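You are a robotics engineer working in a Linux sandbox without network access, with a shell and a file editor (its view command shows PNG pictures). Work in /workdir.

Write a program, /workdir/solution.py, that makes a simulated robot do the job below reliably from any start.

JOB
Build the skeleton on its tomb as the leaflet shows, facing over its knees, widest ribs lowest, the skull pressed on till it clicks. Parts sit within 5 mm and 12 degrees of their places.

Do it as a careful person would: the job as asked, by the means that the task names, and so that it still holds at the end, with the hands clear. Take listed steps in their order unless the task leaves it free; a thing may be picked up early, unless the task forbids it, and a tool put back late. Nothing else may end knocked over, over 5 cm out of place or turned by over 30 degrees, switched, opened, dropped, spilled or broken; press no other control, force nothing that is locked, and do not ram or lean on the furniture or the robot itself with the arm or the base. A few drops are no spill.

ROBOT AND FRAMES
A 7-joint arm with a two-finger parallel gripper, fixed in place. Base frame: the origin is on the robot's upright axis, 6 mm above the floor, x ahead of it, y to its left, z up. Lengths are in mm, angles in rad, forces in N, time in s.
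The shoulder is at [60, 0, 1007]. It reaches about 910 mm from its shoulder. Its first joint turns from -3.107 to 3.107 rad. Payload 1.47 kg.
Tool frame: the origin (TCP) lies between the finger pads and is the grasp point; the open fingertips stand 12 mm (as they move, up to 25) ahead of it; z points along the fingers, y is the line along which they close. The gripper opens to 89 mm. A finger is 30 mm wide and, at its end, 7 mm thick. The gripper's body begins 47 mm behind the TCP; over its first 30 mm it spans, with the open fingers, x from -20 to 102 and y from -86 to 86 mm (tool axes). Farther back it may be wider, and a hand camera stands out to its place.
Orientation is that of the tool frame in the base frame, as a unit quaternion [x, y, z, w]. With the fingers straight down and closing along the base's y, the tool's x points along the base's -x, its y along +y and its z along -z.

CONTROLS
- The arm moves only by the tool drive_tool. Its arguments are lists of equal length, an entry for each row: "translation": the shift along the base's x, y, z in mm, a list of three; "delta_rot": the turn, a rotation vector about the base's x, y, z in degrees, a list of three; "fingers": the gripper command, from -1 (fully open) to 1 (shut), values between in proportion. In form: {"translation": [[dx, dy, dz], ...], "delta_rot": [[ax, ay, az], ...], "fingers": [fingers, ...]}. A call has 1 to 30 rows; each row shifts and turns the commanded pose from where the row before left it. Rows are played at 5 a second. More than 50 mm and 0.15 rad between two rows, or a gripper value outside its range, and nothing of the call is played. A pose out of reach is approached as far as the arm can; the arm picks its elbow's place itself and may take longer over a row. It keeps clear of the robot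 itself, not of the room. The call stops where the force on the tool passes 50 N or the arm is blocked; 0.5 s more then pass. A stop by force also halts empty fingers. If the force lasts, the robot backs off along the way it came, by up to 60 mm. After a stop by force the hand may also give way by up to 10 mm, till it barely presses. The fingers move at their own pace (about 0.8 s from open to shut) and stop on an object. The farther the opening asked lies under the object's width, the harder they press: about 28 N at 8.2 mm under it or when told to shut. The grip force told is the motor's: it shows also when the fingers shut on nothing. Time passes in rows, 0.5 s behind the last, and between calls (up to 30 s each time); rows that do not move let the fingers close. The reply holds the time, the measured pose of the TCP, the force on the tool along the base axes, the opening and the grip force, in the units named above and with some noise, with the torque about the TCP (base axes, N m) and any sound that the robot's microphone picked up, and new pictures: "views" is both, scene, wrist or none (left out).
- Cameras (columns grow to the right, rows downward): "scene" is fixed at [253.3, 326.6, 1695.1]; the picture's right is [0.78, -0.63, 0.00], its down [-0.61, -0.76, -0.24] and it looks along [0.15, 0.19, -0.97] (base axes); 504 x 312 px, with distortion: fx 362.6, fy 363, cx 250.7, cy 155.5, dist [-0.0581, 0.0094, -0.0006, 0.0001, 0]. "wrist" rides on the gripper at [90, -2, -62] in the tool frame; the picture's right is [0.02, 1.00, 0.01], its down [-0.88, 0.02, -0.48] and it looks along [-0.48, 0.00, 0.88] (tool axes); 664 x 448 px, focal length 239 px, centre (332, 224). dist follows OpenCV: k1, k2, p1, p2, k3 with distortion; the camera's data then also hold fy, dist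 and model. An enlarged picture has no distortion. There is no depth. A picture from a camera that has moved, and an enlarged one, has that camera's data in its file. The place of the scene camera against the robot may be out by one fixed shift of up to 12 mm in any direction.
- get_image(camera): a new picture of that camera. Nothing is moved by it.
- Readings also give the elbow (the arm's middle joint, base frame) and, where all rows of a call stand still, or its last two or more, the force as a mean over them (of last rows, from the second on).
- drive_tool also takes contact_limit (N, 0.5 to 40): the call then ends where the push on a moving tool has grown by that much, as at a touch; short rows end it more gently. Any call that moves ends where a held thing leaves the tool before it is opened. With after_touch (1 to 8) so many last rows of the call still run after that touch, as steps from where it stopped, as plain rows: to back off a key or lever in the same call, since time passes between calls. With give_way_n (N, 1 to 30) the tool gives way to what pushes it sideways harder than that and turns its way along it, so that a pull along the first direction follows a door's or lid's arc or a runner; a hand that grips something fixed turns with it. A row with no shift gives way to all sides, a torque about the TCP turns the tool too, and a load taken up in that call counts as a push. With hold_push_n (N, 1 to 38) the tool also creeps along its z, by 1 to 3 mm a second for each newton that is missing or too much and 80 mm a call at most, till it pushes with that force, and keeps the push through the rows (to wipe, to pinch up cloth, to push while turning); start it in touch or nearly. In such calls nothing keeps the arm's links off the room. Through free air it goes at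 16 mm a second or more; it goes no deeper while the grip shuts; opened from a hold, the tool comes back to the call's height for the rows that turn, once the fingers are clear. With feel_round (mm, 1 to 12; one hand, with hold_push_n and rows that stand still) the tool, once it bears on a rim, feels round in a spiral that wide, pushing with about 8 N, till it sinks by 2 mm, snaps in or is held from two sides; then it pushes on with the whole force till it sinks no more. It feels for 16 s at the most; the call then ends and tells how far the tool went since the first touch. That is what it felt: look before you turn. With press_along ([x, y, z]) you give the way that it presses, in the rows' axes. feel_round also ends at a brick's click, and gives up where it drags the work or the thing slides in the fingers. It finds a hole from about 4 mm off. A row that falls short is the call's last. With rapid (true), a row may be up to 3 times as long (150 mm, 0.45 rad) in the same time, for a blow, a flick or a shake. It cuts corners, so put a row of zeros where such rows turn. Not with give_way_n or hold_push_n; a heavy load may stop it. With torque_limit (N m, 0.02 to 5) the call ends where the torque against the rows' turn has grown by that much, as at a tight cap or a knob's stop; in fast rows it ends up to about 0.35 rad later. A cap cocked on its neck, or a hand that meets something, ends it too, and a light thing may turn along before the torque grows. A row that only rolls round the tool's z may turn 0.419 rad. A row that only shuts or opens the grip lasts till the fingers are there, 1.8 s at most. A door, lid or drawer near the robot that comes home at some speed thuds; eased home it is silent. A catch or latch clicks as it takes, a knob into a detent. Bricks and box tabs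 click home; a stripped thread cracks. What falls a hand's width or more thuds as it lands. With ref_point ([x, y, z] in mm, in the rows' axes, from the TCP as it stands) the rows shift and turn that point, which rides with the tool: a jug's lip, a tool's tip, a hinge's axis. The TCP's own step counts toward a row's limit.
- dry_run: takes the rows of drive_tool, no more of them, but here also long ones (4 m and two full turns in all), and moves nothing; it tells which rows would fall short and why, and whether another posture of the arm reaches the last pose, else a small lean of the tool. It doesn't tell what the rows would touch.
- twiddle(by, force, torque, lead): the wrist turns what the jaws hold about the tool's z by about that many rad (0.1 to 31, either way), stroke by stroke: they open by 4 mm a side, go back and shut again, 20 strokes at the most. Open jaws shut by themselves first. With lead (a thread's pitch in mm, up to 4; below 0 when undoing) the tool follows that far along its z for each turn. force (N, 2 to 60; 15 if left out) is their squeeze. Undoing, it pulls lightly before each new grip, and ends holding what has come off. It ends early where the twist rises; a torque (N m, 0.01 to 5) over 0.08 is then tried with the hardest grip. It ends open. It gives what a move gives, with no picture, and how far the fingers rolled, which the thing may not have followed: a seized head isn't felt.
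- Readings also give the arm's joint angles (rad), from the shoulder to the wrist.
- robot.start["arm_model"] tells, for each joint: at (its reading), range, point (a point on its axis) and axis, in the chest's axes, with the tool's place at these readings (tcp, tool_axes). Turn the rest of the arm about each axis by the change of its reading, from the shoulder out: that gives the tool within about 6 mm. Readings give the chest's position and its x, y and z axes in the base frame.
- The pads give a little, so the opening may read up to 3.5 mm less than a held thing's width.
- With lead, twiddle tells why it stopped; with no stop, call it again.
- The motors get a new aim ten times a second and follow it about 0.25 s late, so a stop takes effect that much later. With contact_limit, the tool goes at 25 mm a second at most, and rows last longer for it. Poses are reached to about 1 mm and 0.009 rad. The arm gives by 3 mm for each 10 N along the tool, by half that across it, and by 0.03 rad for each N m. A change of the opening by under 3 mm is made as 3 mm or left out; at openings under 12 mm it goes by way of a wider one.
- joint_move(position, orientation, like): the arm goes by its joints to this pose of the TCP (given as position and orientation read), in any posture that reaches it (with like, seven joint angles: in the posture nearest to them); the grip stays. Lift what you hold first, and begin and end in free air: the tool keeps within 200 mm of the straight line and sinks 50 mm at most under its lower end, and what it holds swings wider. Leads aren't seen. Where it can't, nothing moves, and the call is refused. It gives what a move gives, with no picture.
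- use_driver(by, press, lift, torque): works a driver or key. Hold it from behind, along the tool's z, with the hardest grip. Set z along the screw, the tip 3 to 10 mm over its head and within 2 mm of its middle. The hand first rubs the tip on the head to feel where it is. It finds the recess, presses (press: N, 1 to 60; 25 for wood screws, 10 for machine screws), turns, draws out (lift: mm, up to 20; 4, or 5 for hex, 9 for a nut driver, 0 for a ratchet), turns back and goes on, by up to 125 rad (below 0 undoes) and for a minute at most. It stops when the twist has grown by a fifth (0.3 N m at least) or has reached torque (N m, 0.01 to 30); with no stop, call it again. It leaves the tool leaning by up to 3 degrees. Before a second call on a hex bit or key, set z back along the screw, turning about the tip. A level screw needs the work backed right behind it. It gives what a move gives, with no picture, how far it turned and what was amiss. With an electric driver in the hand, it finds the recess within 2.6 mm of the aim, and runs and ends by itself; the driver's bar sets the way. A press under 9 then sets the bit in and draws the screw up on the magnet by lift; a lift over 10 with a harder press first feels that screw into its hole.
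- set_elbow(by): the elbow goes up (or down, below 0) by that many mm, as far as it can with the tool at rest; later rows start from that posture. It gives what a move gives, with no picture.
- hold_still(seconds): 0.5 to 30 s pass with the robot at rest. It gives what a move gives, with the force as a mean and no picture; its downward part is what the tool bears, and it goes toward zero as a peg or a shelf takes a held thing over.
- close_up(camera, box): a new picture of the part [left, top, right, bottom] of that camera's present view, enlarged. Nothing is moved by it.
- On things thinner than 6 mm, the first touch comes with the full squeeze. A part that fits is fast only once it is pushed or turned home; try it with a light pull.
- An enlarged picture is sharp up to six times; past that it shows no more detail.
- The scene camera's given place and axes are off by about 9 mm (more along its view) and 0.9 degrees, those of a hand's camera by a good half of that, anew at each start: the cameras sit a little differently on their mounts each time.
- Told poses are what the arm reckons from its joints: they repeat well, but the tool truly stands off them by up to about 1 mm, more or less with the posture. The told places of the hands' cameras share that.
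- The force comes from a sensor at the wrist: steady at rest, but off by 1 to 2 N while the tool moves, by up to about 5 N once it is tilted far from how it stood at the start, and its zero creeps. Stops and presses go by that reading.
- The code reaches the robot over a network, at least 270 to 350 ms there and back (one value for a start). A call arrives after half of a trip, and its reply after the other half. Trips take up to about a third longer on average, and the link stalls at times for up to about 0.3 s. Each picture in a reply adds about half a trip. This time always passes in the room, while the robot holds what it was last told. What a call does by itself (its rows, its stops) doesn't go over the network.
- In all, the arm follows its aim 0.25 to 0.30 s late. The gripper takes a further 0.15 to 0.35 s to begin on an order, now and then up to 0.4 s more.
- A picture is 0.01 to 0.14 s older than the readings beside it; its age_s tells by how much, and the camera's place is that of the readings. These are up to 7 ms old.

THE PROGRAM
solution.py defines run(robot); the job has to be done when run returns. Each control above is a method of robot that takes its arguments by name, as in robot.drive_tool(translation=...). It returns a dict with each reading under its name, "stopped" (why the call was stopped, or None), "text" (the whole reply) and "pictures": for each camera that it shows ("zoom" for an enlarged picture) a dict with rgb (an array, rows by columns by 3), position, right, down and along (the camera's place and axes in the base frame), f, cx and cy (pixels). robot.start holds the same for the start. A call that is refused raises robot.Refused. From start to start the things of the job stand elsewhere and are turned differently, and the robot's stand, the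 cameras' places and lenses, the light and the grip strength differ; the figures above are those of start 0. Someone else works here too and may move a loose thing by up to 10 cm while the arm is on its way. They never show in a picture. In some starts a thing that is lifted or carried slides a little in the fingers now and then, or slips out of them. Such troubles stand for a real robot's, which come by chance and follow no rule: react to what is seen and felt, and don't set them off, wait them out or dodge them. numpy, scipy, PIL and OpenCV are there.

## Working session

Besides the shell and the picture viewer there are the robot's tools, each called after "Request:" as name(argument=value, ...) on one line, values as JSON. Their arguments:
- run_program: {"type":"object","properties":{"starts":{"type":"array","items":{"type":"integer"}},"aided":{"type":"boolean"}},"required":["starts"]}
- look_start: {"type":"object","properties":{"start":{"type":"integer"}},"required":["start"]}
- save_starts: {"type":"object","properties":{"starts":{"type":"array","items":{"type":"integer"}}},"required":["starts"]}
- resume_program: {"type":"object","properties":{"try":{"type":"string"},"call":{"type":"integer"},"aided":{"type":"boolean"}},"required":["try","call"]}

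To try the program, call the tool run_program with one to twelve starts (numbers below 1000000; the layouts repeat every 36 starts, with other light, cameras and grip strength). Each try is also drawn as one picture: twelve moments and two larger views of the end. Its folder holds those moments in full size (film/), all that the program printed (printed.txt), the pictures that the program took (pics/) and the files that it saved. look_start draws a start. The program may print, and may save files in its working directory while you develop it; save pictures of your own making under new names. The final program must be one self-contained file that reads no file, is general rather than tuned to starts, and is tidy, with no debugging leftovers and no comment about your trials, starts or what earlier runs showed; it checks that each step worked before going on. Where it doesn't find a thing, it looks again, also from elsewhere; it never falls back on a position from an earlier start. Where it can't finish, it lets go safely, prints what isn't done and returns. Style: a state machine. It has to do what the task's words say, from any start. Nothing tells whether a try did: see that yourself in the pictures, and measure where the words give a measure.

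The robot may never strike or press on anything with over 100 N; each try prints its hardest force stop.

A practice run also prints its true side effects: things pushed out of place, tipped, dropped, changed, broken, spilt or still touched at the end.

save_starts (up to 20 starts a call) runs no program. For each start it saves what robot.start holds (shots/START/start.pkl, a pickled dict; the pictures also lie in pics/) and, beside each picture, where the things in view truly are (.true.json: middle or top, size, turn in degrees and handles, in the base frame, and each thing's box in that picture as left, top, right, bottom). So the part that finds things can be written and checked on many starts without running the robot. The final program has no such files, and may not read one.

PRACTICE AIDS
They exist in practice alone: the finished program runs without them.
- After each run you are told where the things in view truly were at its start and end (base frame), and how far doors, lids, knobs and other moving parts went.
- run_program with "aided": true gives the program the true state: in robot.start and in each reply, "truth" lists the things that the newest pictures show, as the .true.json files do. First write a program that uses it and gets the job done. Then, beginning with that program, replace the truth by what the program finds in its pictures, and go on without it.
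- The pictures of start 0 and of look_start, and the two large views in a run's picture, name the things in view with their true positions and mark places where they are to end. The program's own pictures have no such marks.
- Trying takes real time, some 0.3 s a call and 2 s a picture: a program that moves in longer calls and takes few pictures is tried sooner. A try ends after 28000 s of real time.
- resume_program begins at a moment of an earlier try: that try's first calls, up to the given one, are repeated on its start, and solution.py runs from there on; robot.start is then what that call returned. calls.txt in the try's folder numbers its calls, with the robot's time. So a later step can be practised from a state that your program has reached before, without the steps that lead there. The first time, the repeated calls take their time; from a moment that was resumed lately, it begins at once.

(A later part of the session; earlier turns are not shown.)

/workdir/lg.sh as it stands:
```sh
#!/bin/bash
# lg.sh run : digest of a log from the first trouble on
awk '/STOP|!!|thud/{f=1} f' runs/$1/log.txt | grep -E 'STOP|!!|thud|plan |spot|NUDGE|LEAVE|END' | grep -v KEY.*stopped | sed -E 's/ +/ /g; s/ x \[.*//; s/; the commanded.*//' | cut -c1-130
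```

```bash
cd /workdir && grep -n -B8 -A2 "did not close" runs/029_start15/log.txt | cut -c1-170 | head -60; echo ......; grep -n -A28 "624s c350" runs/029_start15/log.txt | cut -c1-170
```

```text
110-[331s c190] CHOOSE step 1
111-   plan leg w 6.2 mid [-12.    0.   20.3] lean 54/35 sw 0.7/0.0 aside 16 to None cost 14.41 x [-0.8  0.  -0.6]
112-[331s c190] APPROACH step 1
113-     travel [ -39.  290. 1046.] -> [169. 399. 795.] lean 54 (0.7,) want [ 0.81  0.13  0.7   2.71 -2.15  0.78  2.73] got [ 0.76  0.13  0.76  2.71 -2.14  0.78  2.72] c1
114-   fit#31 measure_loose leg 0.97 d [-0.3 -0.5  0. ] r [ 1.2 -1.1  0.3] 
115-[347s c195] GRIP step 1
116-   drive True err [ 0.2 -0.3 -0.3] F [ 0.1 -1.   0.8] op 17.6
117-   drive True err [ 1.1 -0.1 -0.2] F [ 0.2 -0.9  0.5] op 9.7
118:  !! Setback('the fingers did not close on the leg')
119-[354s c197] RECOVER step 1
120-   drive True err [ 1.2 -0.1 -0.2] F [ 0.3 -0.9  0.4] op 9.7
--
155-[464s c264] CHOOSE step 1
156-   plan leg w 6.2 mid [-12.    0.   19.4] lean 59/30 sw 1.1/1.5 aside 22 to None cost 14.79 x [-0.9  0.  -0.5]
157-[464s c264] APPROACH step 1
158-     travel [ -40.  290. 1046.] -> [165. 397. 790.] lean 59 (1.1,) want [ 0.47  0.34  1.1   2.74 -2.16  1.12  2.72] got [ 0.42  0.37  1.15  2.75 -2.17  1.15  2.69] c2
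159-   fit#47 measure_loose leg 0.98 d [-0.1 -0.7  0. ] r [ 1.  -1.   0.2] 
160-[481s c269] GRIP step 1
161-   drive True err [-0.9  0.4  0.4] F [ 0.2 -0.8  0.5] op 17.2
162-   drive True err [-0.9  0.3  0.4] F [ 0.2 -0.8  0.5] op 9.7
163:  !! Setback('the fingers did not close on the leg')
164-[487s c271] RECOVER step 1
165-   drive True err [-0.9  0.3  0.4] F [ 0.2 -0.8  0.5] op 9.7
--
222-[639s c358] CHOOSE step 1
223-   plan leg w 6.0 mid [12.   0.  22.7] lean 41/50 sw 1.1/0.7 aside 50 to None cost 11.69 x [ 0.6 -0.   0.8]
224-[639s c358] APPROACH step 1
225-     travel [410. 366. 809.] -> [407. 366. 809.] lean 41 (1.1,) want [-0.35  0.52  1.1   2.38 -2.17  0.46 -1.2 ] got [-0.29  0.47  1.04  2.38 -2.18  0.41 -1.15] c361
226-   fit#68 measure_loose leg 0.79 d [ 0.6 -0.4 -0.2] r [0.4 0.6 1.1] 
227-[646s c362] GRIP step 1
228-   drive True err [0.3 0.4 0.1] F [ 0.3 -0.6  0.1] op 18.7
229-   drive True err [0.2 0.4 0.1] F [ 0.2 -0.7  0.4] op 9.7
230:  !! Setback('the fingers did not close on the leg')
231-[652s c364] RECOVER step 1
232-   drive True err [0.2 0.4 0.1] F [ 0.3 -0.7  0.4] op 9.7
--
268-[763s c434] CHOOSE step 1
269-   plan leg w 6.2 mid [12.   0.  22.4] lean 40/50 sw 1.1/1.1 aside 50 to None cost 13.61 x [ 0.6 -0.   0.8]
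270-[763s c434] APPROACH step 1
271-     travel [ 537.   43. 1046.] -> [410. 367. 809.] lean 40 (1.1,) want [-0.36  0.54  1.1   2.37 -2.17  0.44 -1.24] got [-0.27  0.47  1.01  2.36 -2.19  0.38 -1.17] c4
272-   fit#84 measure_loose leg 0.93 d [-1.6 -0.9 -0.2] r [-0.  -0.4 -0.2] 
273-[777s c439] GRIP step 1
274-   drive True err [-0.2 -0.2  0.5] F [ 0.4 -0.7  0.6] op 17.2
275-   drive True err [-0.2 -0.3  0.6] F [ 0.3 -0.8  0.8] op 9.7
276:  !! Setback('the fingers did not close on the leg')
277-[784s c441] RECOVER step 1
278-   drive True err [-0.2 -0.3  0.5] F [ 0.4 -0.8  0.8] op 9.7
--
313-[889s c508] CHOOSE step 1
314-   plan leg w 6.3 mid [-12.    0.   18.5] lean 51/40 sw 0.7/0.0 aside 15 to None cost 14.38 x [-0.8  0.  -0.6]
315-[889s c508] APPROACH step 1
316-     travel [ 659.  151. 1046.] -> [403. 362. 798.] lean 51 (0.7,) want [ 0.09  0.33  0.7   2.42 -2.68  0.48  2.63] got [ 0.41  0.59  0.58  2.61  0.47 -0.97 -0.38] c5
317-   fit#100 measure_loose leg 0.97 d [-0.2 -0.4  0. ] r [-0.1  0.   0.1] 
318-[903s c513] GRIP step 1
319-   drive True err [-0.3  0.1  0.3] F [ 0.3 -0.5  0.3] op 17.6
320-   drive True err [-0.3  0.1  0.4] F [ 0.2 -0.7  0.4] op 9.7
321:  !! Setback('the fingers did not close on the leg')
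322-[910s c515] RECOVER step 1
323-   drive True err [-0.3  0.1  0.4] F [ 0.2 -0.7  0.5] op 9.7
--
......
214:[624s c350] LEAVE step 1
215-   drive True err [ 0.1 -0.3  0.1] F [ 0.3 -0.3  0.5] op 18.7
216-   fit#66 measure_loose leg 0.93 d [ 0.5 -0.2 -0. ] r [-0.   0.4  0.2] 
217-[629s c353] CHOOSE step 1
218-   plan leg w 6.2 mid [12.   0.  21.7] lean 41/50 sw 1.1/1.1 aside 50 to None cost 11.06 x [ 0.6 -0.   0.8]
219-[629s c353] APPROACH step 1
220-     travel [434. 348. 817.] -> [410. 366. 809.] lean 41 (1.1,) want [-0.36  0.54  1.1   2.37 -2.18  0.44 -1.23] got [-0.29  0.48  1.02  2.36 -2.21  0.39 -1.16] c357
221-   fit#67 measure_loose leg 0.79 d [-3.8 -0.8 -0.2] r [-0.5 -0.5 -1.4] 
222-[639s c358] CHOOSE step 1
223-   plan leg w 6.0 mid [12.   0.  22.7] lean 41/50 sw 1.1/0.7 aside 50 to None cost 11.69 x [ 0.6 -0.   0.8]
224-[639s c358] APPROACH step 1
225-     travel [410. 366. 809.] -> [407. 366. 809.] lean 41 (1.1,) want [-0.35  0.52  1.1   2.38 -2.17  0.46 -1.2 ] got [-0.29  0.47  1.04  2.38 -2.18  0.41 -1.15] c361
226-   fit#68 measure_loose leg 0.79 d [ 0.6 -0.4 -0.2] r [0.4 0.6 1.1] 
227-[646s c362] GRIP step 1
228-   drive True err [0.3 0.4 0.1] F [ 0.3 -0.6  0.1] op 18.7
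229-   drive True err [0.2 0.4 0.1] F [ 0.2 -0.7  0.4] op 9.7
230-  !! Setback('the fingers did not close on the leg')
231-[652s c364] RECOVER step 1
232-   drive True err [0.2 0.4 0.1] F [ 0.3 -0.7  0.4] op 9.7
233-   drive True err [ 0.1  0.3 -0.4] F [ 0.3 -0.6  0.5] op 30.4
234-[658s c367] SURVEY step 1
235-     travel [415. 370. 797.] -> [ 393.  450. 1042.] lean 30 () want [ 0.93 -0.08  0.    2.12  0.    0.58 -0.  ] got [ 0.77 -0.08  0.16  2.12  0.02  0.57 -0.01] c371
236-     travel [ 392.  450. 1042.] -> [ 525.  274. 1042.] lean 30 () want [ 0.53 -0.14  0.    2.19  0.    0.57 -0.  ] got [ 0.55 -0.14 -0.02  2.19 -0.01  0.57  0.01] c37
237-     travel [ 525.  275. 1042.] -> [ 373.  249. 1042.] lean 10 () want [ 0.77 -0.28  0.    2.13 -0.18  1.29  1.54] got [ 0.73 -0.29  0.03  2.13 -0.17  1.28  1.53] c37
238-     travel [ 373.  250. 1042.] -> [ 291.  350. 1042.] lean 0 () want [ 0.99 -0.2   0.    2.04  0.    1.3   2.09] got [ 0.93 -0.2   0.05  2.04  0.01  1.3   2.09] c383
239-     travel [ 291.  351. 1042.] -> [ 286.  330. 1042.] lean 30 () want [ 0.97 -0.65  0.    2.6   0.    0.67 -0.  ] got [ 0.95 -0.65  0.02  2.6   0.01  0.67 -0.01] c38
240-     travel [ 286.  330. 1042.] -> [ 171.  549. 1042.] lean 30 () want [ 1.37 -0.08  0.    2.12  0.    0.58 -0.  ] got [ 1.32 -0.07  0.05  2.11  0.01  0.58 -0.  ] c39
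241-     travel [ 170.  549. 1042.] -> [ 172.  405. 1042.] lean 10 () want [ 1.21 -0.19  0.    2.04  0.18  1.32 -1.71] got [ 1.22 -0.2  -0.01  2.04  0.18  1.31 -1.71] c39
242-     travel [ 172.  405. 1041.] -> [ 369.  418. 1042.] lean 20 () want [ 0.79  0.27  0.    1.49  0.31  1.55 -2.09] got [ 0.77  0.27  0.03  1.49  0.3   1.55 -2.09] c39
```

```bash
cd /workdir && grep -n -B3 "did not close" runs/029_start10/log.txt | cut -c1-170 | head -40; grep -B1 "did not close" runs/029_start15/log.txt | grep -o 'op .*'
```

```text
164-[549s c315] GRIP step 1
165-   drive True err [-0.2  0.   0.4] F [ 0.3  0.3 -0.6] op 18.9
166-   drive True err [-0.1 -0.1  0.5] F [ 0.5  0.2 -0.3] op 10.8
167:  !! Setback('the fingers did not close on the leg')
--
254-[912s c533] GRIP step 1
255-   drive True err [-1.4 -0.7  0.3] F [ 0.8  0.2 -0.8] op 18.0
256-   drive True err [-1.1 -0.6  0.5] F [ 0.7  0.3 -0.7] op 11.1
257:  !! Setback('the fingers did not close on the leg')
--
362-[1207s c708] GRIP step 1
363-   drive True err [-0.5  0.7 -0.6] F [ 0.8 -0.1 -0.6] op 20.1
364-   drive True err [-0.5  0.7 -0.5] F [ 0.8 -0.1 -0.6] op 10.8
365:  !! Setback('the fingers did not close on the leg')
--
410-[1350s c790] GRIP step 1
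411-   drive True err [ 0.3 -0.5 -0.6] F [ 1.1 -0.2 -0.3] op 18.9
412-   drive True err [ 0.3 -0.6 -0.5] F [ 1.  -0.2 -0.1] op 10.8
413:  !! Setback('the fingers did not close on the leg')
--
477-[1536s c898] GRIP step 1
478-   drive True err [-0.3  0.4 -0.3] F [ 1.2 -0.7 -0.6] op 16.8
479-   drive True err [-0.2  0.4 -0.2] F [ 1.2 -0.7 -0.5] op 10.8
480:  !! Setback('the fingers did not close on the leg')
op 9.7
op 9.7
op 9.7
op 9.7
op 9.7
op 9.7
op 9.9
op 9.7
op 9.7
op 9.7
op 9.7
op 9.7
```

```bash
cd /workdir && for r in 029_start13 028_start12 028_start19 026_start8; do awk '/plan (arm|leg)/{p=$2" "$4} /GRIP/{g=1;n=0;next} g&&/drive/{n++; if(n==2){print p, $NF; g=0}}' runs/$r/log.txt | tr '\n' ';'; echo; done; cat src/30_vision.py
```

```text
 16.4;leg 10.7 10.4;leg 10.7 10.9;leg 10.7 10.4;leg 10.7 54.1;leg 10.7 30.4;leg 10.7 19.2;leg 10.7 19.5;leg 10.7 54.1;leg 10.7 44.7;leg 10.7 35.1;leg 10.7 16.4;leg 10.7 16.4;leg 10.7 37.7;arm 9.5 9.1;arm 9.5 9.1;arm 9.2 10.4;arm 11.6 11.7;
leg 10.6 10.3;leg 10.6 10.3;leg 10.6 20.0;leg 10.6 19.1;leg 10.6 19.1;leg 10.6 19.1;leg 10.6 53.7;leg 10.6 44.4;leg 10.6 35.2;leg 10.6 16.5;leg 10.6 37.6;leg 10.6 44.0;arm 9.4 8.8;arm 9.4 8.8;
leg 11.5 12.4;leg 11.5 11.2;leg 11.5 21.6;leg 11.5 20.8;leg 11.5 20.8;leg 11.5 58.0;leg 11.5 48.0;leg 11.5 38.0;leg 11.5 17.6;leg 11.5 17.6;leg 11.5 40.8;arm 10.2 9.6;arm 10.2 9.6;arm 12.7 12.8;arm 12.4 12.8;
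leg 10.9 10.3;leg 10.9 10.3;leg 10.9 54.7;leg 10.9 19.8;leg 10.9 20.1;leg 10.9 54.7;leg 10.9 45.2;leg 10.9 36.1;leg 10.9 16.7;leg 10.9 38.4;arm 9.7 9.1;arm 9.7 9.1;
# ---------------------------------------------------------------- fitting shapes to pictures

class View:
    """A picture of the hand camera, with the poses of the camera and the tool."""

    MIX = np.array([[1 / 3, 1 / 3, 1 / 3], [0.9, 0.0, -0.9], [-0.4, 0.8, -0.4]], np.float32)

    def __init__(self, picture, camera, tool, opening):
        self.rgb = np.ascontiguousarray(picture["rgb"], np.uint8)
        self.f = picture["f"]
        self.centre = np.array([picture["cx"], picture["cy"]]) - 0.5
        self.size = np.array(self.rgb.shape[1::-1])
        self.camera, self.tool, self.opening = camera, tool, opening
        self.colours = cv2.GaussianBlur(self.rgb.astype(np.float32), (0, 0), 0.7) @ self.MIX.T

    @property
    def eye(self):
        return self.camera[:3, 3]

    @cached_property
    def tints(self):
        return tints(self)

    @cached_property
    def ivory(self):
        return ivory(self)

    @cached_property
    def bare(self):
        return bare_table(self)

    def project(self, points):
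        """Pixels and depths of points in the base frame."""
        local = (np.asarray(points, float) - self.eye) @ self.camera[:3, :3]
        depth = np.maximum(local[..., 2], 3.0)
        return self.centre + self.f * local[..., :2] / depth[..., None], depth

    def rays(self, pixels):
        flat = (np.asarray(pixels, float) - self.centre) / self.f
        return unit(np.concatenate([flat, np.ones_like(flat[..., :1])], -1)) @ self.camera[:3, :3].T

    def on_level(self, pixels, z):
        rays = self.rays(pixels)
        return self.eye + rays * (z - self.eye[2]) / np.minimum(rays[..., 2:], -0.05)

    def shows(self, points, margin=3):
        """Which points are inside the picture and not behind a finger."""
        pixels, depth = self.project(points)
        shown = (depth > 10) & (pixels > margin).all(1) & (pixels < self.size - 1 - margin).all(1)
        to_tool = inv(self.tool)
        eye = apply(to_tool, self.eye)
        way = apply(to_tool, points) - eye + 1e-9
        for low, high in finger_boxes(self.opening):
            one, other = (low - 0.7 - eye) / way, (high + 0.7 - eye) / way
            enters = np.minimum(one, other).max(1)
            shown &= (enters > 1) | (enters > np.maximum(one, other).min(1))
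        return shown

    def silhouettes(self, shape, frame):
        """For each solid, its outline as a closed loop of points in the base frame."""
        eye, loops = apply(inv(frame), self.eye), []
        for grazed in shape.grazing_points(eye):
            points = apply(frame, grazed)
            order = cv2.convexHull(self.project(points)[0].astype(np.float32), returnPoints=False)[:, 0]
            loops.append(points[np.r_[order, order[0]]])
        return loops

    def fill(self, loops):
        mask = np.zeros(self.rgb.shape[:2], np.uint8)
        for loop in loops:
            pixels = np.clip(self.project(loop)[0], -2e4, 2e4)
            cv2.fillConvexPoly(mask, np.round(pixels * 8).astype(np.int32), 1, shift=3)
        return mask

    def depths(self, points, typical):
        """A half-size map of the nearest depth of surfaces given as points about 3 mm apart."""
        nearest = np.full(self.size[::-1] // 2 + 1, 1e4, np.float32)
        pixels, depth = self.project(points)
        inside = (pixels > 0).all(1) & (pixels < self.size - 1).all(1)
        x, y = np.round(pixels[inside] / 2).astype(int).T
        np.minimum.at(nearest, (y, x), depth[inside])
        width = 2 * int(1.15 * self.f / typical) + 1
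        return cv2.erode(nearest, np.ones((width, width), np.uint8))


@dataclass(eq=False)
class Body:
    """A shape at a pose and a scale. Its score is the share of its outline found in pictures."""
    shape: Shape
    pose: np.ndarray
    scale: float
    score: float = 0.0

    @property
    def frame(self):
        return self.pose @ np.diag([self.scale] * 3 + [1])

    @property
    def position(self):
        return self.pose[:3, 3]

    @property
    def middle(self):
        return self.point(self.shape.skin().mean(0))

    def at(self, new_pose):
        return Body(self.shape, new_pose, self.scale, self.score)

    def point(self, local):
        return apply(self.frame, local)

    def skin(self):
        return self.point(self.shape.skin())


@dataclass
class Outline:
    """Samples along the edges that a body should show in a view."""
    points: np.ndarray
    pixels: np.ndarray
    depth: np.ndarray
    normals: np.ndarray
    dark: np.ndarray
    weight: np.ndarray
    line: np.ndarray


def pick(image, pixels):
    x, y = np.round(pixels).astype(int).T
    return image[np.clip(y, 0, image.shape[0] - 1), np.clip(x, 0, image.shape[1] - 1)]


def outline(body, view, hidden=None, spacing=4.0):
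    frame = body.frame
    loops = view.silhouettes(body.shape, frame)
    eye = apply(inv(frame), view.eye)
    lines = [(k, loop, False, 1.0) for k, loop in enumerate(loops) if body.shape.solids[k].traced]
    for k, rim in enumerate(body.shape.rims, len(loops)):
        if rim.faces_eye(eye):
            lines.append((k, apply(frame, rim.points), rim.dark, rim.weight))
    columns = [(np.zeros((0, 3)), np.zeros((0, 2)), np.zeros(0, bool), np.zeros(0), np.zeros(0, int))]
    for k, line, dark, weight in lines:
        pixels, depth = view.project(line)
        steps = np.diff(pixels, axis=0)
        run = np.r_[0, np.cumsum(norm(steps, axis=1) + 1e-9)]
        count = int(np.clip(run[-1] / spacing, 12 if dark else 2, 800))
        place = np.interp((np.arange(count) + 0.5) * run[-1] / count, run, np.arange(len(run)))
        i, part = place.astype(int), place % 1
        part = part / depth[i + 1] / (part / depth[i + 1] + (1 - part) / depth[i])
        columns.append((line[i] + part[:, None] * (line[i + 1] - line[i]), unit(steps[i])[:, ::-1] * (-1, 1),
                        np.full(count, dark), np.full(count, weight), np.full(count, k)))
    points, normals, dark, weight, line = (np.concatenate(column) for column in zip(*columns))
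    pixels, depth = view.project(points)
    keep = view.shows(points)
    keep &= (line >= len(loops)) | (pick(view.fill(loops), pixels - 2.0 * normals) == 0)
    if hidden is not None:
        keep &= pick(hidden, pixels / 2) > depth - 5
    return Outline(*(column[keep] for column in (points, pixels, depth, normals, dark, weight, line)))


def find_edges(view, samples, reach, count=3):
    """The strongest edges across each sample: their offsets (px) and how much each is trusted."""
    steps = np.arange(-reach - 2, reach + 3, dtype=np.float32)
    tangents = samples.normals[:, ::-1] * (1, -1)
    profile = 0
    for side in (-1.5, 0.0, 1.5):
        grid = (samples.pixels + side * tangents)[:, None] + steps[:, None] * samples.normals[:, None]
        profile = profile + cv2.remap(view.colours, grid.astype(np.float32), None, cv2.INTER_CUBIC,
                                      borderMode=cv2.BORDER_REPLICATE) / 3
    slope = (profile[:, 2:] - profile[:, :-2]) / 2
    strength = np.where(samples.dark[:, None], np.maximum(slope[..., 0], -0.6 * slope[..., 0]), norm(slope, axis=2))
    before, middle, after = strength[:, :-2], strength[:, 1:-1], strength[:, 2:]
    floor = ndimage.grey_opening(strength, size=(1, 9), mode="nearest")[:, 1:-1]
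    peaks = np.where((middle >= before) & (middle > after), middle - floor, 0)
    offsets = steps[2:-2] + np.clip(0.5 * (after - before) / np.maximum(2 * middle - before - after, 1e-6), -1, 1)
    best = np.argsort(-peaks, axis=1)[:, :count]
    peaks, offsets = np.take_along_axis(peaks, best, 1), np.take_along_axis(offsets, best, 1)
    return offsets, np.clip((peaks - 0.7) / 1.6, 0, 1) * np.sqrt(peaks / (peaks[:, :1] + 1e-6))


def agreement(body, views, masks):
    """The share of a body's outline that lies on edges in the views."""
    found = total = 0.0
    for view, hidden in zip(views, masks):
        samples = outline(body, view, hidden)
        if len(samples.pixels):
            offsets, trust = find_edges(view, samples, 6)
            near = np.abs(offsets) < (0.7 + 0.2 * view.f / samples.depth)[:, None]
            found += samples.weight @ (trust * near).max(1)
            total += samples.weight.sum()
    return found / max(total, 60.0)


def hiding(body, views, others):
    """For each view, the depths of the other things' points as they matter to a body."""
    return [None if others is None else view.depths(others, norm(body.position - view.eye)) for view in views]


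def in_sight(body, views, others):
    """Whether the views should show enough of a body to tell where it is."""
    return sum(len(outline(body, *pair).pixels) for pair in zip(views, hiding(body, views, others))) > 70


def fit(body, views, spread, reach, others=None, axes=np.eye(3), pivot=None):
    """Move a body till its outline lies on the edges in the views.

    spread tells how far it may be off: three shifts and three turns (about pivot, along axes)
    and the scale. Edges are first sought within reach (mm). others are points on things that may hide it."""
    spread = np.r_[spread[:3], np.radians(spread[3:6]), spread[6]]
    masks = hiding(body, views, others)
    pivot = body.position if pivot is None else pivot
    start, state = body, np.zeros(7)
    for window in (reach, reach * 0.6, reach * 0.3, reach * 0.15, 0.0, 0.0):
        columns = []
        for view, hidden in zip(views, masks):
            samples = outline(body, view, hidden)
            if len(samples.pixels) < 5:
                continue
            grain = samples.depth / view.f
            offsets, trust = find_edges(view, samples, int(np.clip(max(window, 0.5) / np.median(grain), 3, 60)))
            slant = -(samples.normals * (samples.pixels - view.centre)).sum(1) / view.f
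            across = np.c_[samples.normals, slant] @ view.camera[:3, :3].T
            lever = samples.points - pivot - axes @ (state * spread)[:3]
            rows = np.c_[across @ axes, np.cross(lever, across) @ axes,
                         (across * (samples.points - body.position)).sum(1)]
            columns.append((rows * spread, offsets * grain[:, None], trust, samples.weight, grain))
        if not columns:
            return Body(start.shape, start.pose, start.scale)
        rows, offsets, trust, weight, grain = (np.concatenate(column) for column in zip(*columns))
        weight = weight * min(1.0, 60 * len(columns) / weight.sum()) / (0.06 + 0.3 * grain + 0.05 * window) ** 2
        step = np.zeros(7)
        for share in (0.7, 0.5, 0.35, 0.25, 0.18, 0.12):
            width = (share * window + 0.12 + 0.7 * grain)[:, None]
            belief = trust / (1 + ((offsets - (rows @ step)[:, None]) / width) ** 2) ** 2
            chosen = np.take_along_axis(offsets, belief.argmax(1)[:, None], 1)[:, 0]
            weighted = rows.T * (weight * belief.max(1))
            step = np.linalg.solve(weighted @ rows + np.eye(7), weighted @ chosen - state)
        state += step
        change = state * spread
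        motion = pose(pivot + axes @ change[:3], Rotation.from_rotvec(axes @ change[3:6]).as_matrix()) @ pose(-pivot)
        body = Body(start.shape, motion @ start.pose, start.scale * (1 + change[6]))
    body.score = agreement(body, views, masks)
    return body
```

```bash
cd /workdir && cat src/35_search.py; ./lg.sh 029_start10 | tail -n +40 | head -30
```

```text
# ---------------------------------------------------------------- finding things in pictures

def camera_correction(views):
    """How the camera truly sits against its told pose: the pose that makes the lines of
    sight to the same features in different views meet."""
    sift = cv2.SIFT_create(1500, contrastThreshold=0.02, enable_precise_upscale=True)
    found = [sift.detectAndCompute(cv2.cvtColor(view.rgb, cv2.COLOR_RGB2GRAY), None) for view in views]
    rays = [view.rays([key.pt for key in keys]) @ view.camera[:3, :3] for view, (keys, _) in zip(views, found)]
    cameras, sights, blur = [], [], []
    for i, j in itertools.combinations(range(len(views)), 2):
        for best, second in cv2.BFMatcher().knnMatch(found[i][1], found[j][1], k=2):
            if best.distance < 0.72 * second.distance and norm(views[i].eye - views[j].eye) > 30:
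                cameras.append((views[i].camera, views[j].camera))
                sights.append((rays[i][best.queryIdx], rays[j][best.trainIdx]))
                blur.append(np.hypot(found[i][0][best.queryIdx].size, found[j][0][best.trainIdx].size))
    cameras, sights = np.array(cameras), np.array(sights)
    weight = 1 / (0.4 + 40 * np.array(blur) / views[0].f)

    def correction(state):
        return pose(state[3:], Rotation.from_rotvec(state[:3] / 1000).as_matrix())

    def misses(state):
        """In mrad."""
        true = cameras @ correction(state)
        ways = np.einsum("nkij,nkj->nki", true[..., :3, :3], sights)
        normals = np.cross(np.diff(true[..., :3, 3], axis=1), ways)
        return 1000 * (normals[:, 0] * ways[:, 1]).sum(1) / norm(normals, axis=(1, 2))

    state = np.zeros(6)
    for limit, softness in ((40, 6), (10, 2), (4, 0.6)):
        kept = np.abs(misses(state)) < limit
        state = least_squares(lambda s: np.r_[(misses(s) * weight)[kept], s / 100], state,
                              loss="cauchy", f_scale=softness).x
    return correction(state)


def tints(view):
    """Brightness, yellowness and redness of each pixel, as logarithms against the table, which
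    is the bluest large surface. Not a number where the fingers are."""
    logs = np.log(cv2.GaussianBlur(view.rgb.astype(np.float32), (0, 0), 0.9) + 4)
    result = logs @ np.array([[1 / 3, 1 / 3, 1 / 3], [0.5, 0.5, -1], [1, -1, 0]], np.float32).T
    fingers = Shape([block(box_corners(*box)) for box in finger_boxes(view.opening)])
    result[cv2.dilate(view.fill(view.silhouettes(fingers, view.tool)), np.ones((9, 9), np.uint8)) > 0] = np.nan
    sample = result[::3, ::3].reshape(-1, 3)
    sample = sample[(sample[:, 0] > np.nanpercentile(sample[:, 0], 80) - 0.9) & (sample[:, 0] < np.log(240))]
    return result - np.median(sample[sample[:, 1] < np.percentile(sample[:, 1], 10) + 0.045], axis=0)


def ramp(values, low, high):
    return np.clip((values - low) / (high - low), 0, 1)


def ivory(view):
    """How much each pixel looks like bone, from 0 to 1: yellowish or, in glare, brighter than the table near it."""
    bright, yellow, red = np.moveaxis(view.tints, 2, 0)
    coarse = cv2.resize(np.nan_to_num(bright), None, fx=60 / view.f, fy=60 / view.f, interpolation=cv2.INTER_AREA)
    around = cv2.resize(ndimage.percentile_filter(coarse, 75, 15), bright.shape[::-1])
    glare = ramp(view.rgb.max(2), 165.0, 195.0) * ramp(bright - around, 0.05, 0.12)
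    return (np.maximum(ramp(yellow, 0.04, 0.11), glare) * ramp(red, 0.19, 0.13)
            * ramp(bright, -1.1, -0.7)).astype(np.float32)


def bare_table(view):
    """The pixels that show the table: smooth patches of its colour, not dark throughout."""
    tint = np.nan_to_num(view.tints, nan=-3.0)
    bright, yellow, red = np.moveaxis(cv2.blur(tint, (3, 3)), 2, 0)
    smooth = np.hypot(*np.gradient(bright)) < 0.045
    patches, _ = ndimage.label(smooth & (np.abs(yellow) < 0.035) & (np.abs(red) < 0.035))
    lit = np.bincount(patches[bright > -0.3], minlength=patches.max() + 1) > 300
    return (lit[patches] & (patches > 0)).astype(np.float32)


class Chart:
    """A square grid on a level, onto which pictures are laid."""

    def __init__(self, middle, half, grain):
        self.middle, self.grain = np.array(middle, float), grain
        self.half = int(half / grain)
        self.size = 2 * self.half + 1
        self.grid = self.points(np.dstack(np.meshgrid(*[np.arange(self.size)] * 2)))

    def points(self, cells):
        flat = (np.asarray(cells, float) - self.half) * self.grain
        return self.middle + np.concatenate([flat, np.zeros_like(flat[..., :1])], -1)

    def cells(self, points):
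        return (np.asarray(points) - self.middle)[..., :2] / self.grain + self.half

    def lay(self, view, image, above=0.0):
        pixels = view.project(self.grid + above * UP)[0].astype(np.float32)
        return cv2.remap(image, pixels, None, cv2.INTER_LINEAR, borderValue=(np.nan,) * 3)

    def peak(self, values):
        return self.grid[np.unravel_index(values.argmax(), values.shape)]

    def hull(self, points):
        """The cells inside the convex hull of the points."""
        corners = cv2.convexHull(np.round(self.cells(points)).astype(np.int32))
        return cv2.fillConvexPoly(np.zeros((self.size, self.size), np.uint8), corners, 1) > 0

    def distances(self, points):
        """For each cell, how far it is from the nearest of the points, seen from above."""
        empty = np.ones((self.size, self.size), bool)
        x, y = np.clip(np.round(self.cells(points)), 0, self.size - 1).astype(int).T
        empty[y, x] = False
        return ndimage.distance_transform_edt(empty) * self.grain + (0 if len(x) else np.inf)


def known_mean(layers):
    """The mean over the layers that hold a number; a cell that few of them know counts less."""
    return np.nansum(layers, 0) / np.maximum(np.isfinite(layers).sum(0), len(layers) / 2).astype(np.float32)


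def table_level(views, middle):
    """The height at which the views agree best about the table's outline."""
    chart = Chart(middle, 450, 4.0)
    floors = [ramp(view.tints[..., 1], 0.1, 0.3) for view in views]

    def discord(above):
        layers = np.array([chart.lay(view, floor, above) for view, floor in zip(views, floors)])
        mean = known_mean(layers)
        rim = ndimage.distance_transform_edt(~ndimage.binary_opening(mean < 0.02, iterations=4)) < 10
        return np.nansum((layers - mean)[:, rim] ** 2) / rim.sum()

    return middle[2] + min(np.arange(-40.0, 41.0, 4.0), key=discord)


def find_box(shape, views, middle, scales, known=None):
    """Find the tomb or the holder by the rectangle of its top, or where it is known to have been.
    middle is a point on the table."""
    chart = Chart(middle, 450, 2.5)
    half = shape.solids[0].centres.max(0)[:2] / chart.grain
    guesses = [Body(shape, known.pose, known.scale, np.inf)] if known else []
    for scale in scales:
        layers = np.array([chart.lay(view, view.tints, TOP * scale) for view in views])
        slope = (np.gradient(layers, axis=2) + 1j * np.gradient(layers, axis=1)) ** 2
        edges = known_mean(slope.sum(3) * (np.abs(slope).sum(3) + 0.03 ** 2) ** -1)
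        wood = known_mean(ramp(layers[..., 2], 0.05, 0.15))
        maps = np.dstack([edges.real, edges.imag, 1 - wood if shape is TOMB else wood]).astype(np.float32)
        x, y = np.round(half * scale).astype(int)
        for yaw in range(0, 180, 4):
            warp = cv2.getRotationMatrix2D((chart.half, chart.half), yaw, 1.0)
            turned = cv2.warpAffine(maps, warp, maps.shape[:2])
            across = turned[..., :2] @ heading(2 * yaw)[:2].astype(np.float32)
            ends = np.sqrt(np.maximum(cv2.blur(across, (2, 2 * y)), 0))
            sides = np.sqrt(np.maximum(cv2.blur(-across, (2 * x, 2)), 0))
            score = sum(np.roll(ends, way * x, 1) + np.roll(sides, way * y, 0) for way in (1, -1))
            score *= cv2.blur(turned[..., 2], (2 * x, 2 * y))
            _, best, _, cell = cv2.minMaxLoc(score)
            place = chart.points(cv2.invertAffineTransform(warp) @ (*cell, 1))
            guesses.append(Body(shape, standing(place, yaw), scale, best))
    fits = [fit(guess.at(guess.pose @ turn("z", back)), views, (4, 4, 5, 0, 0, 4, 0.03), 6.0)
            for guess in distinct(guesses, 3, 15, 20) for back in (0, 180)]
    return max(fits, key=lambda body: body.score)


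def distinct(bodies, count, apart, angle):
    """The bodies with the best scores, leaving out those that lie much like a better one."""
    kept = []
    for body in sorted(bodies, key=lambda body: -body.score):
        if not any(alike(body.pose, other.pose, apart, angle) for other in kept):
            kept.append(body)
        if len(kept) == count:
            break
    return kept


def resting(body, attitude, spot):
    """The pose of a body that rests, in an attitude, on a spot."""
    points = body.at(attitude).skin()
    return pose(spot - (*points[:, :2].mean(0), points[:, 2].min())) @ attitude


def coverage(body, views):
    """The share of a body's image that has the colour of bone."""
    points = body.skin()[::3]
    shares = np.concatenate([pick(view.ivory, view.project(points[view.shows(points)])[0]) for view in views])
    return np.nansum(shares) / max(np.isfinite(shares).sum(), 1)


def likeness(body, views, chart, layers, slack):
    """Slide a body over the charted views by up to slack cells, to where bone colour fills it best."""
    size = chart.size - 2 * slack
    score = 0

    def paint(view, loops):
        mask = np.zeros((size, size), np.uint8)
        for loop in loops:
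            cast = view.eye + (loop - view.eye) * (chart.middle[2] - view.eye[2]) / (loop[:, 2:] - view.eye[2])
            cv2.fillConvexPoly(mask, cv2.convexHull(np.round(chart.cells(cast) - slack).astype(np.int32)), 1)
        return mask

    frame = body.frame
    for view, layer in zip(views, layers):
        eye = apply(inv(frame), view.eye)
        whole = paint(view, [apply(frame, points) for points in body.shape.grazing_points(eye)])
        dark = paint(view, [apply(frame, rim.points) for rim in body.shape.rims if rim.painted and rim.faces_eye(eye)])
        round_it = cv2.dilate(whole, np.ones((7, 7), np.uint8)) - whole
        pattern = (whole > dark) / max(whole.sum() - dark.sum(), 1) - (round_it + 2.0 * dark) / (round_it + 2 * dark).sum()
        score = score + cv2.matchTemplate(layer, pattern.astype(np.float32), cv2.TM_CCORR) / len(views)
    _, best, _, cell = cv2.minMaxLoc(score)
    return Body(body.shape, shift(*(np.array(cell) - slack) * chart.grain) @ body.pose, body.scale, best)


def recognise(kind, views, spot, scale, fallen, others):
    """The best fit of a kind of bone that lies on the level of a spot, near it."""
    chart = Chart(spot + 8 * UP, 100, 1.0)
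    layers = []
    for view in views:
        pixels, depth = view.project(chart.grid.reshape(-1, 3))
        taken = pick(view.depths(others, np.median(depth)), pixels / 2) < depth + 3
        layers.append(np.nan_to_num(chart.lay(view, view.ivory), nan=0.3))
        layers[-1].flat[taken] = 0.3
    bone = Body(kind, np.eye(4), scale)
    guesses = [likeness(bone.at(resting(bone, attitude, spot)), views, chart, layers, 36)
               for attitude in kind.attitudes(fallen)]
    guesses = [likeness(guess.at(turn_about(guess.middle, yaw * UP) @ guess.pose), views, chart, layers, 3)
               for guess in distinct(guesses, 10 if fallen else 5, 6, 20) for yaw in (-5, 0, 5)]
    guesses = distinct(guesses, 10 if fallen else 5, 6, 20)
    spread = (4, 4, 2, 15, 15, 15, 0) if fallen else (4, 4, 0.1, 0, 0, 15, 0)
    fits = [fit(guess, views, spread, 5.0, others, pivot=guess.middle)
            for guess in guesses if guess.score > max(0.15, guesses[0].score - 0.15)]
    if not fits:
        return Body(kind, guesses[0].pose, scale)
    best = max(fits, key=lambda body: body.score)
    best = fit(best, views, spread, 2.0, others, pivot=best.middle)
    best.score *= ramp(likeness(best, views, chart, layers, 1).score, *((0.45, 0.7) if kind is VERTEBRA else (0.05, 0.3)))
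    return best


 spot [192.5 517.5 740.4] leg 0.43 [242.7 524.5 747.9] yaw -9 lean 90
 spot [308.5 645.5 740.4] leg 0.07 [335.4 655. 842.9] yaw 159 lean 45
 spot [104.5 777.5 740.4] leg 0.10 [ 97.8 765.9 831.9] yaw 62 lean 24
 spot [632.5 297.5 740.4] leg 0.00 [609.5 317.3 807.7] yaw 45 lean 0
 spot [600.5 257.5 740.4] leg 0.00 [588.5 287.3 807.7] yaw 45 lean 0
 spot [128.5 733.5 740.4] leg 0.23 [119.7 725.7 746.2] yaw 17 lean 91
 spot [588.5 477.5 740.4] leg 0.16 [567.2 490.2 756. ] yaw -130 lean 178
 spot [124.5 513.5 815.8] leg 0.06 [165.5 565.1 858.8] yaw 125 lean 150
 spot [376.5 257.5 815.8] leg 0.06 [413.9 228.4 826.3] yaw 77 lean 104
 spot [400.5 609.5 815.8] leg 0.00 [413. 616.9 883.2] yaw -125 lean 0
 spot [544.5 209.5 815.8] leg 0.00 [491.5 264.3 883.2] yaw 45 lean 0
 spot [424.5 677.5 815.8] leg 0.00 [399.8 717.8 883.2] yaw 35 lean 0
 spot [ 20.5 453.5 815.8] leg 0.00 [ 5.3 428.9 883.2] yaw 130 lean 0
 spot [600.5 357.5 815.8] leg 0.00 [627. 432.8 883.2] yaw 5 lean 0
 !! Setback('no leg is found')
 spot [464.5 413.5 740.4] vertebra 0.90 [462.1 414. 739.8] yaw 34 lean 0
 spot [596.5 585.5 740.4] leg 0.00 [656. 574.2 807.7] yaw -140 lean 0
 spot [272.5 685.5 740.4] leg 0.00 [280.5 678.3 807.7] yaw 45 lean 0
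 spot [292.5 753.5 740.4] leg 0.00 [297.9 696. 807.7] yaw 145 lean 0
 spot [664.5 493.5 740.4] leg 0.10 [602. 487.3 807.8] yaw 54 lean 0
 spot [512.5 673.5 740.4] leg 0.00 [479.6 698.2 807.7] yaw 80 lean 0
 spot [468.5 709.5 740.4] leg 0.10 [488.1 664.4 817.7] yaw 35 lean 90
 spot [188.5 617.5 815.8] leg 0.00 [229.4 561.8 883.2] yaw -115 lean 0
 spot [512.5 617.5 815.8] leg 0.13 [500.3 619.8 826.3] yaw -120 lean 107
 spot [724.5 413.5 815.8] leg 0.15 [693. 418.5 913.7] yaw 136 lean 34
 spot [360.5 153.5 815.8] leg 0.06 [331.1 166.1 823.8] yaw 164 lean 89
 spot [224.5 269.5 815.8] leg 0.00 [186.3 262.9 883.2] yaw 70 lean 0
 !! Setback('no leg is found')
END 2332s calls 1342 cpu 285
```

```bash
cd /workdir && ls runs/029_start10 | grep -v '^f[0-9]\|^s[0-9]' ; ls runs/029_start10/film | tail -5; grep -n "192.5 517.5" -B8 runs/029_start10/log.txt | cut -c1-90; ls runs/029_start10/pics | wc -l
```

```text
calls.txt
film
film.png
log.txt
pics
printed.txt
round1.pkl
round10.pkl
round2.pkl
round3.pkl
round4.pkl
round5.pkl
round6.pkl
round7.pkl
round8.pkl
round9.pkl
solution.py
07_1012s.png
08_1384s.png
09_1704s.png
10_2207s.png
11_2332s.png
508-   fit#140 find_holder leg 0.15 d [ 1.6 -0.7  1.2] r [1.7 0.2 5.5] 
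509-   fit#141 find_holder leg 0.11 d [ 1.2 -1.9  0.4] r [3.8 2.  5.7] 
510-   fit#142 find_holder leg 0.30 d [0.2 0.2 1. ] r [-3.7 -2.9 -1.8] 
511-   fit#143 find_holder leg 0.31 d [-3.   0.8 -0.9] r [-5.1  2.7 -2.5] 
512-   fit#144 find_holder leg 0.09 d [0.1 1.5 0.8] r [ 3.8  3.1 -0.3] 
513-     travel [ 320.  262. 1023.] -> [ 178.  471. 1034.] lean 30 () want [ 1.33 -0.32  0
514-     travel [ 177.  470. 1035.] -> [ -76.  603. 1057.] lean 10 () want [ 1.79  0.35  0
515-     travel [ -76.  603. 1057.] -> [ 477.  341. 1023.] lean 50 () want [ 0.36  0.16  0
516:   spot [192.5 517.5 740.4] leg 0.43 [242.7 524.5 747.9] yaw -9 lean 90
646
```

View /workdir/runs/029_start10/film.png

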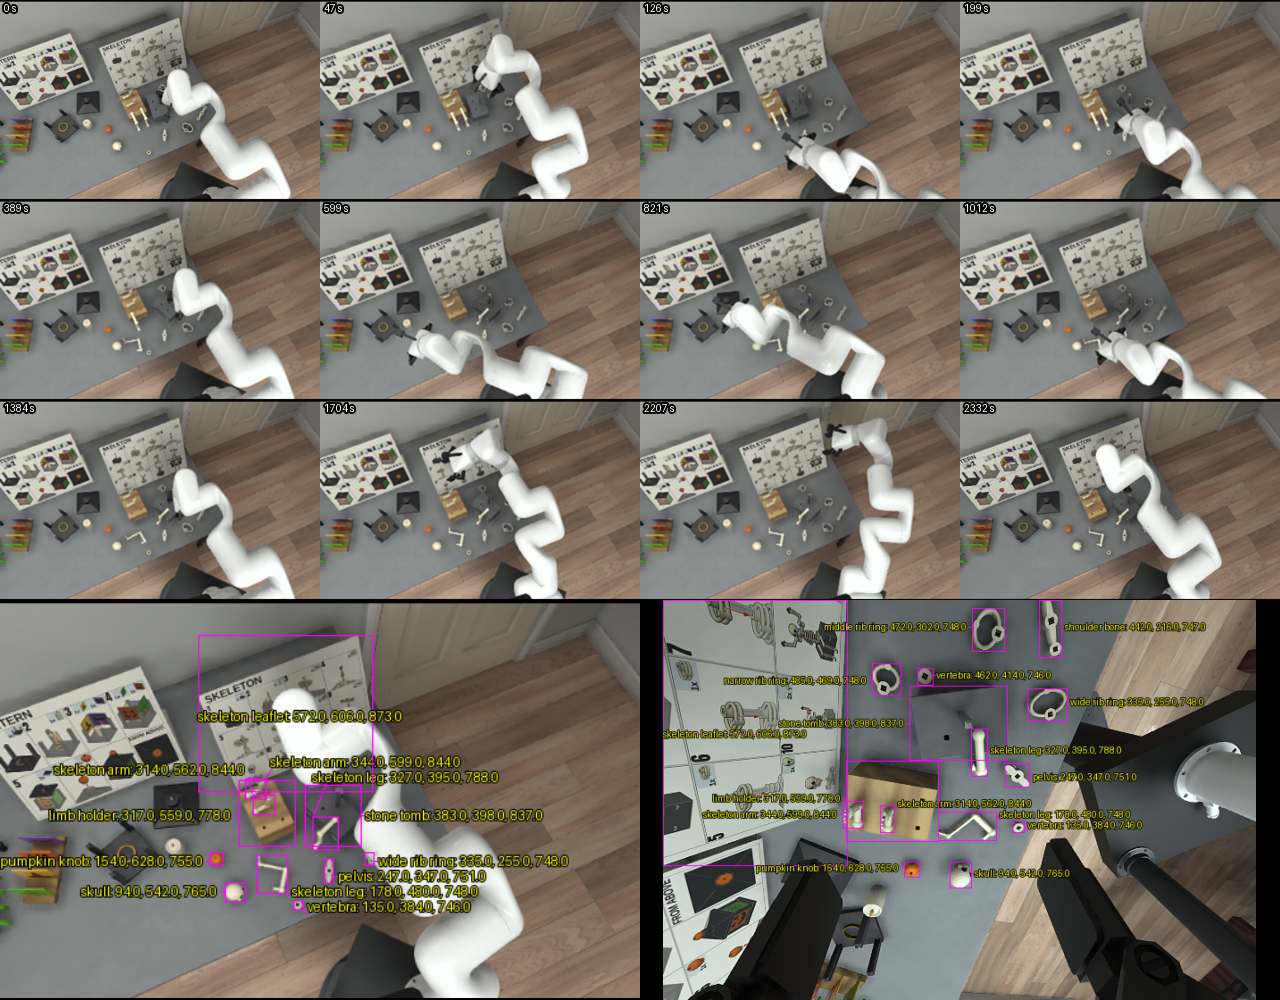

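```bash
cd /workdir && sed -n 513,515p runs/029_start10/log.txt | grep -o 'c[0-9]*$'; ls runs/029_start10/pics | sed -n 1,3p; ls runs/029_start10/pics | tail -3; head -5 runs/029_start10/calls.txt; cat mont.py
```

```text
c962
c966
c971
000_scene.json
000_scene.png
000_wrist.json
995_wrist.png
999_wrist.json
999_wrist.png
1 1.5 s drive_tool
2 2.7 s drive_tool
3 6.2 s joint_move
4 7.9 s drive_tool
5 8.2 s get_image
import sys,cv2,numpy as np
def mont(ims,cols,out,scale=1):
    ims=[cv2.imread(i) if isinstance(i,str) else i for i in ims]
    if scale!=1: ims=[cv2.resize(i,None,fx=scale,fy=scale,interpolation=cv2.INTER_AREA if scale<1 else cv2.INTER_CUBIC) for i in ims]
    h=max(i.shape[0] for i in ims);w=max(i.shape[1] for i in ims)
    rows=(len(ims)+cols-1)//cols
    M=np.zeros((rows*h,cols*w,3),np.uint8)
    for k,i in enumerate(ims):
        M[k//cols*h:k//cols*h+i.shape[0],k%cols*w:k%cols*w+i.shape[1]]=i
    cv2.imwrite(out,M)
if __name__=='__main__':
    mont(sys.argv[4:],int(sys.argv[2]),sys.argv[1],float(sys.argv[3]))
```

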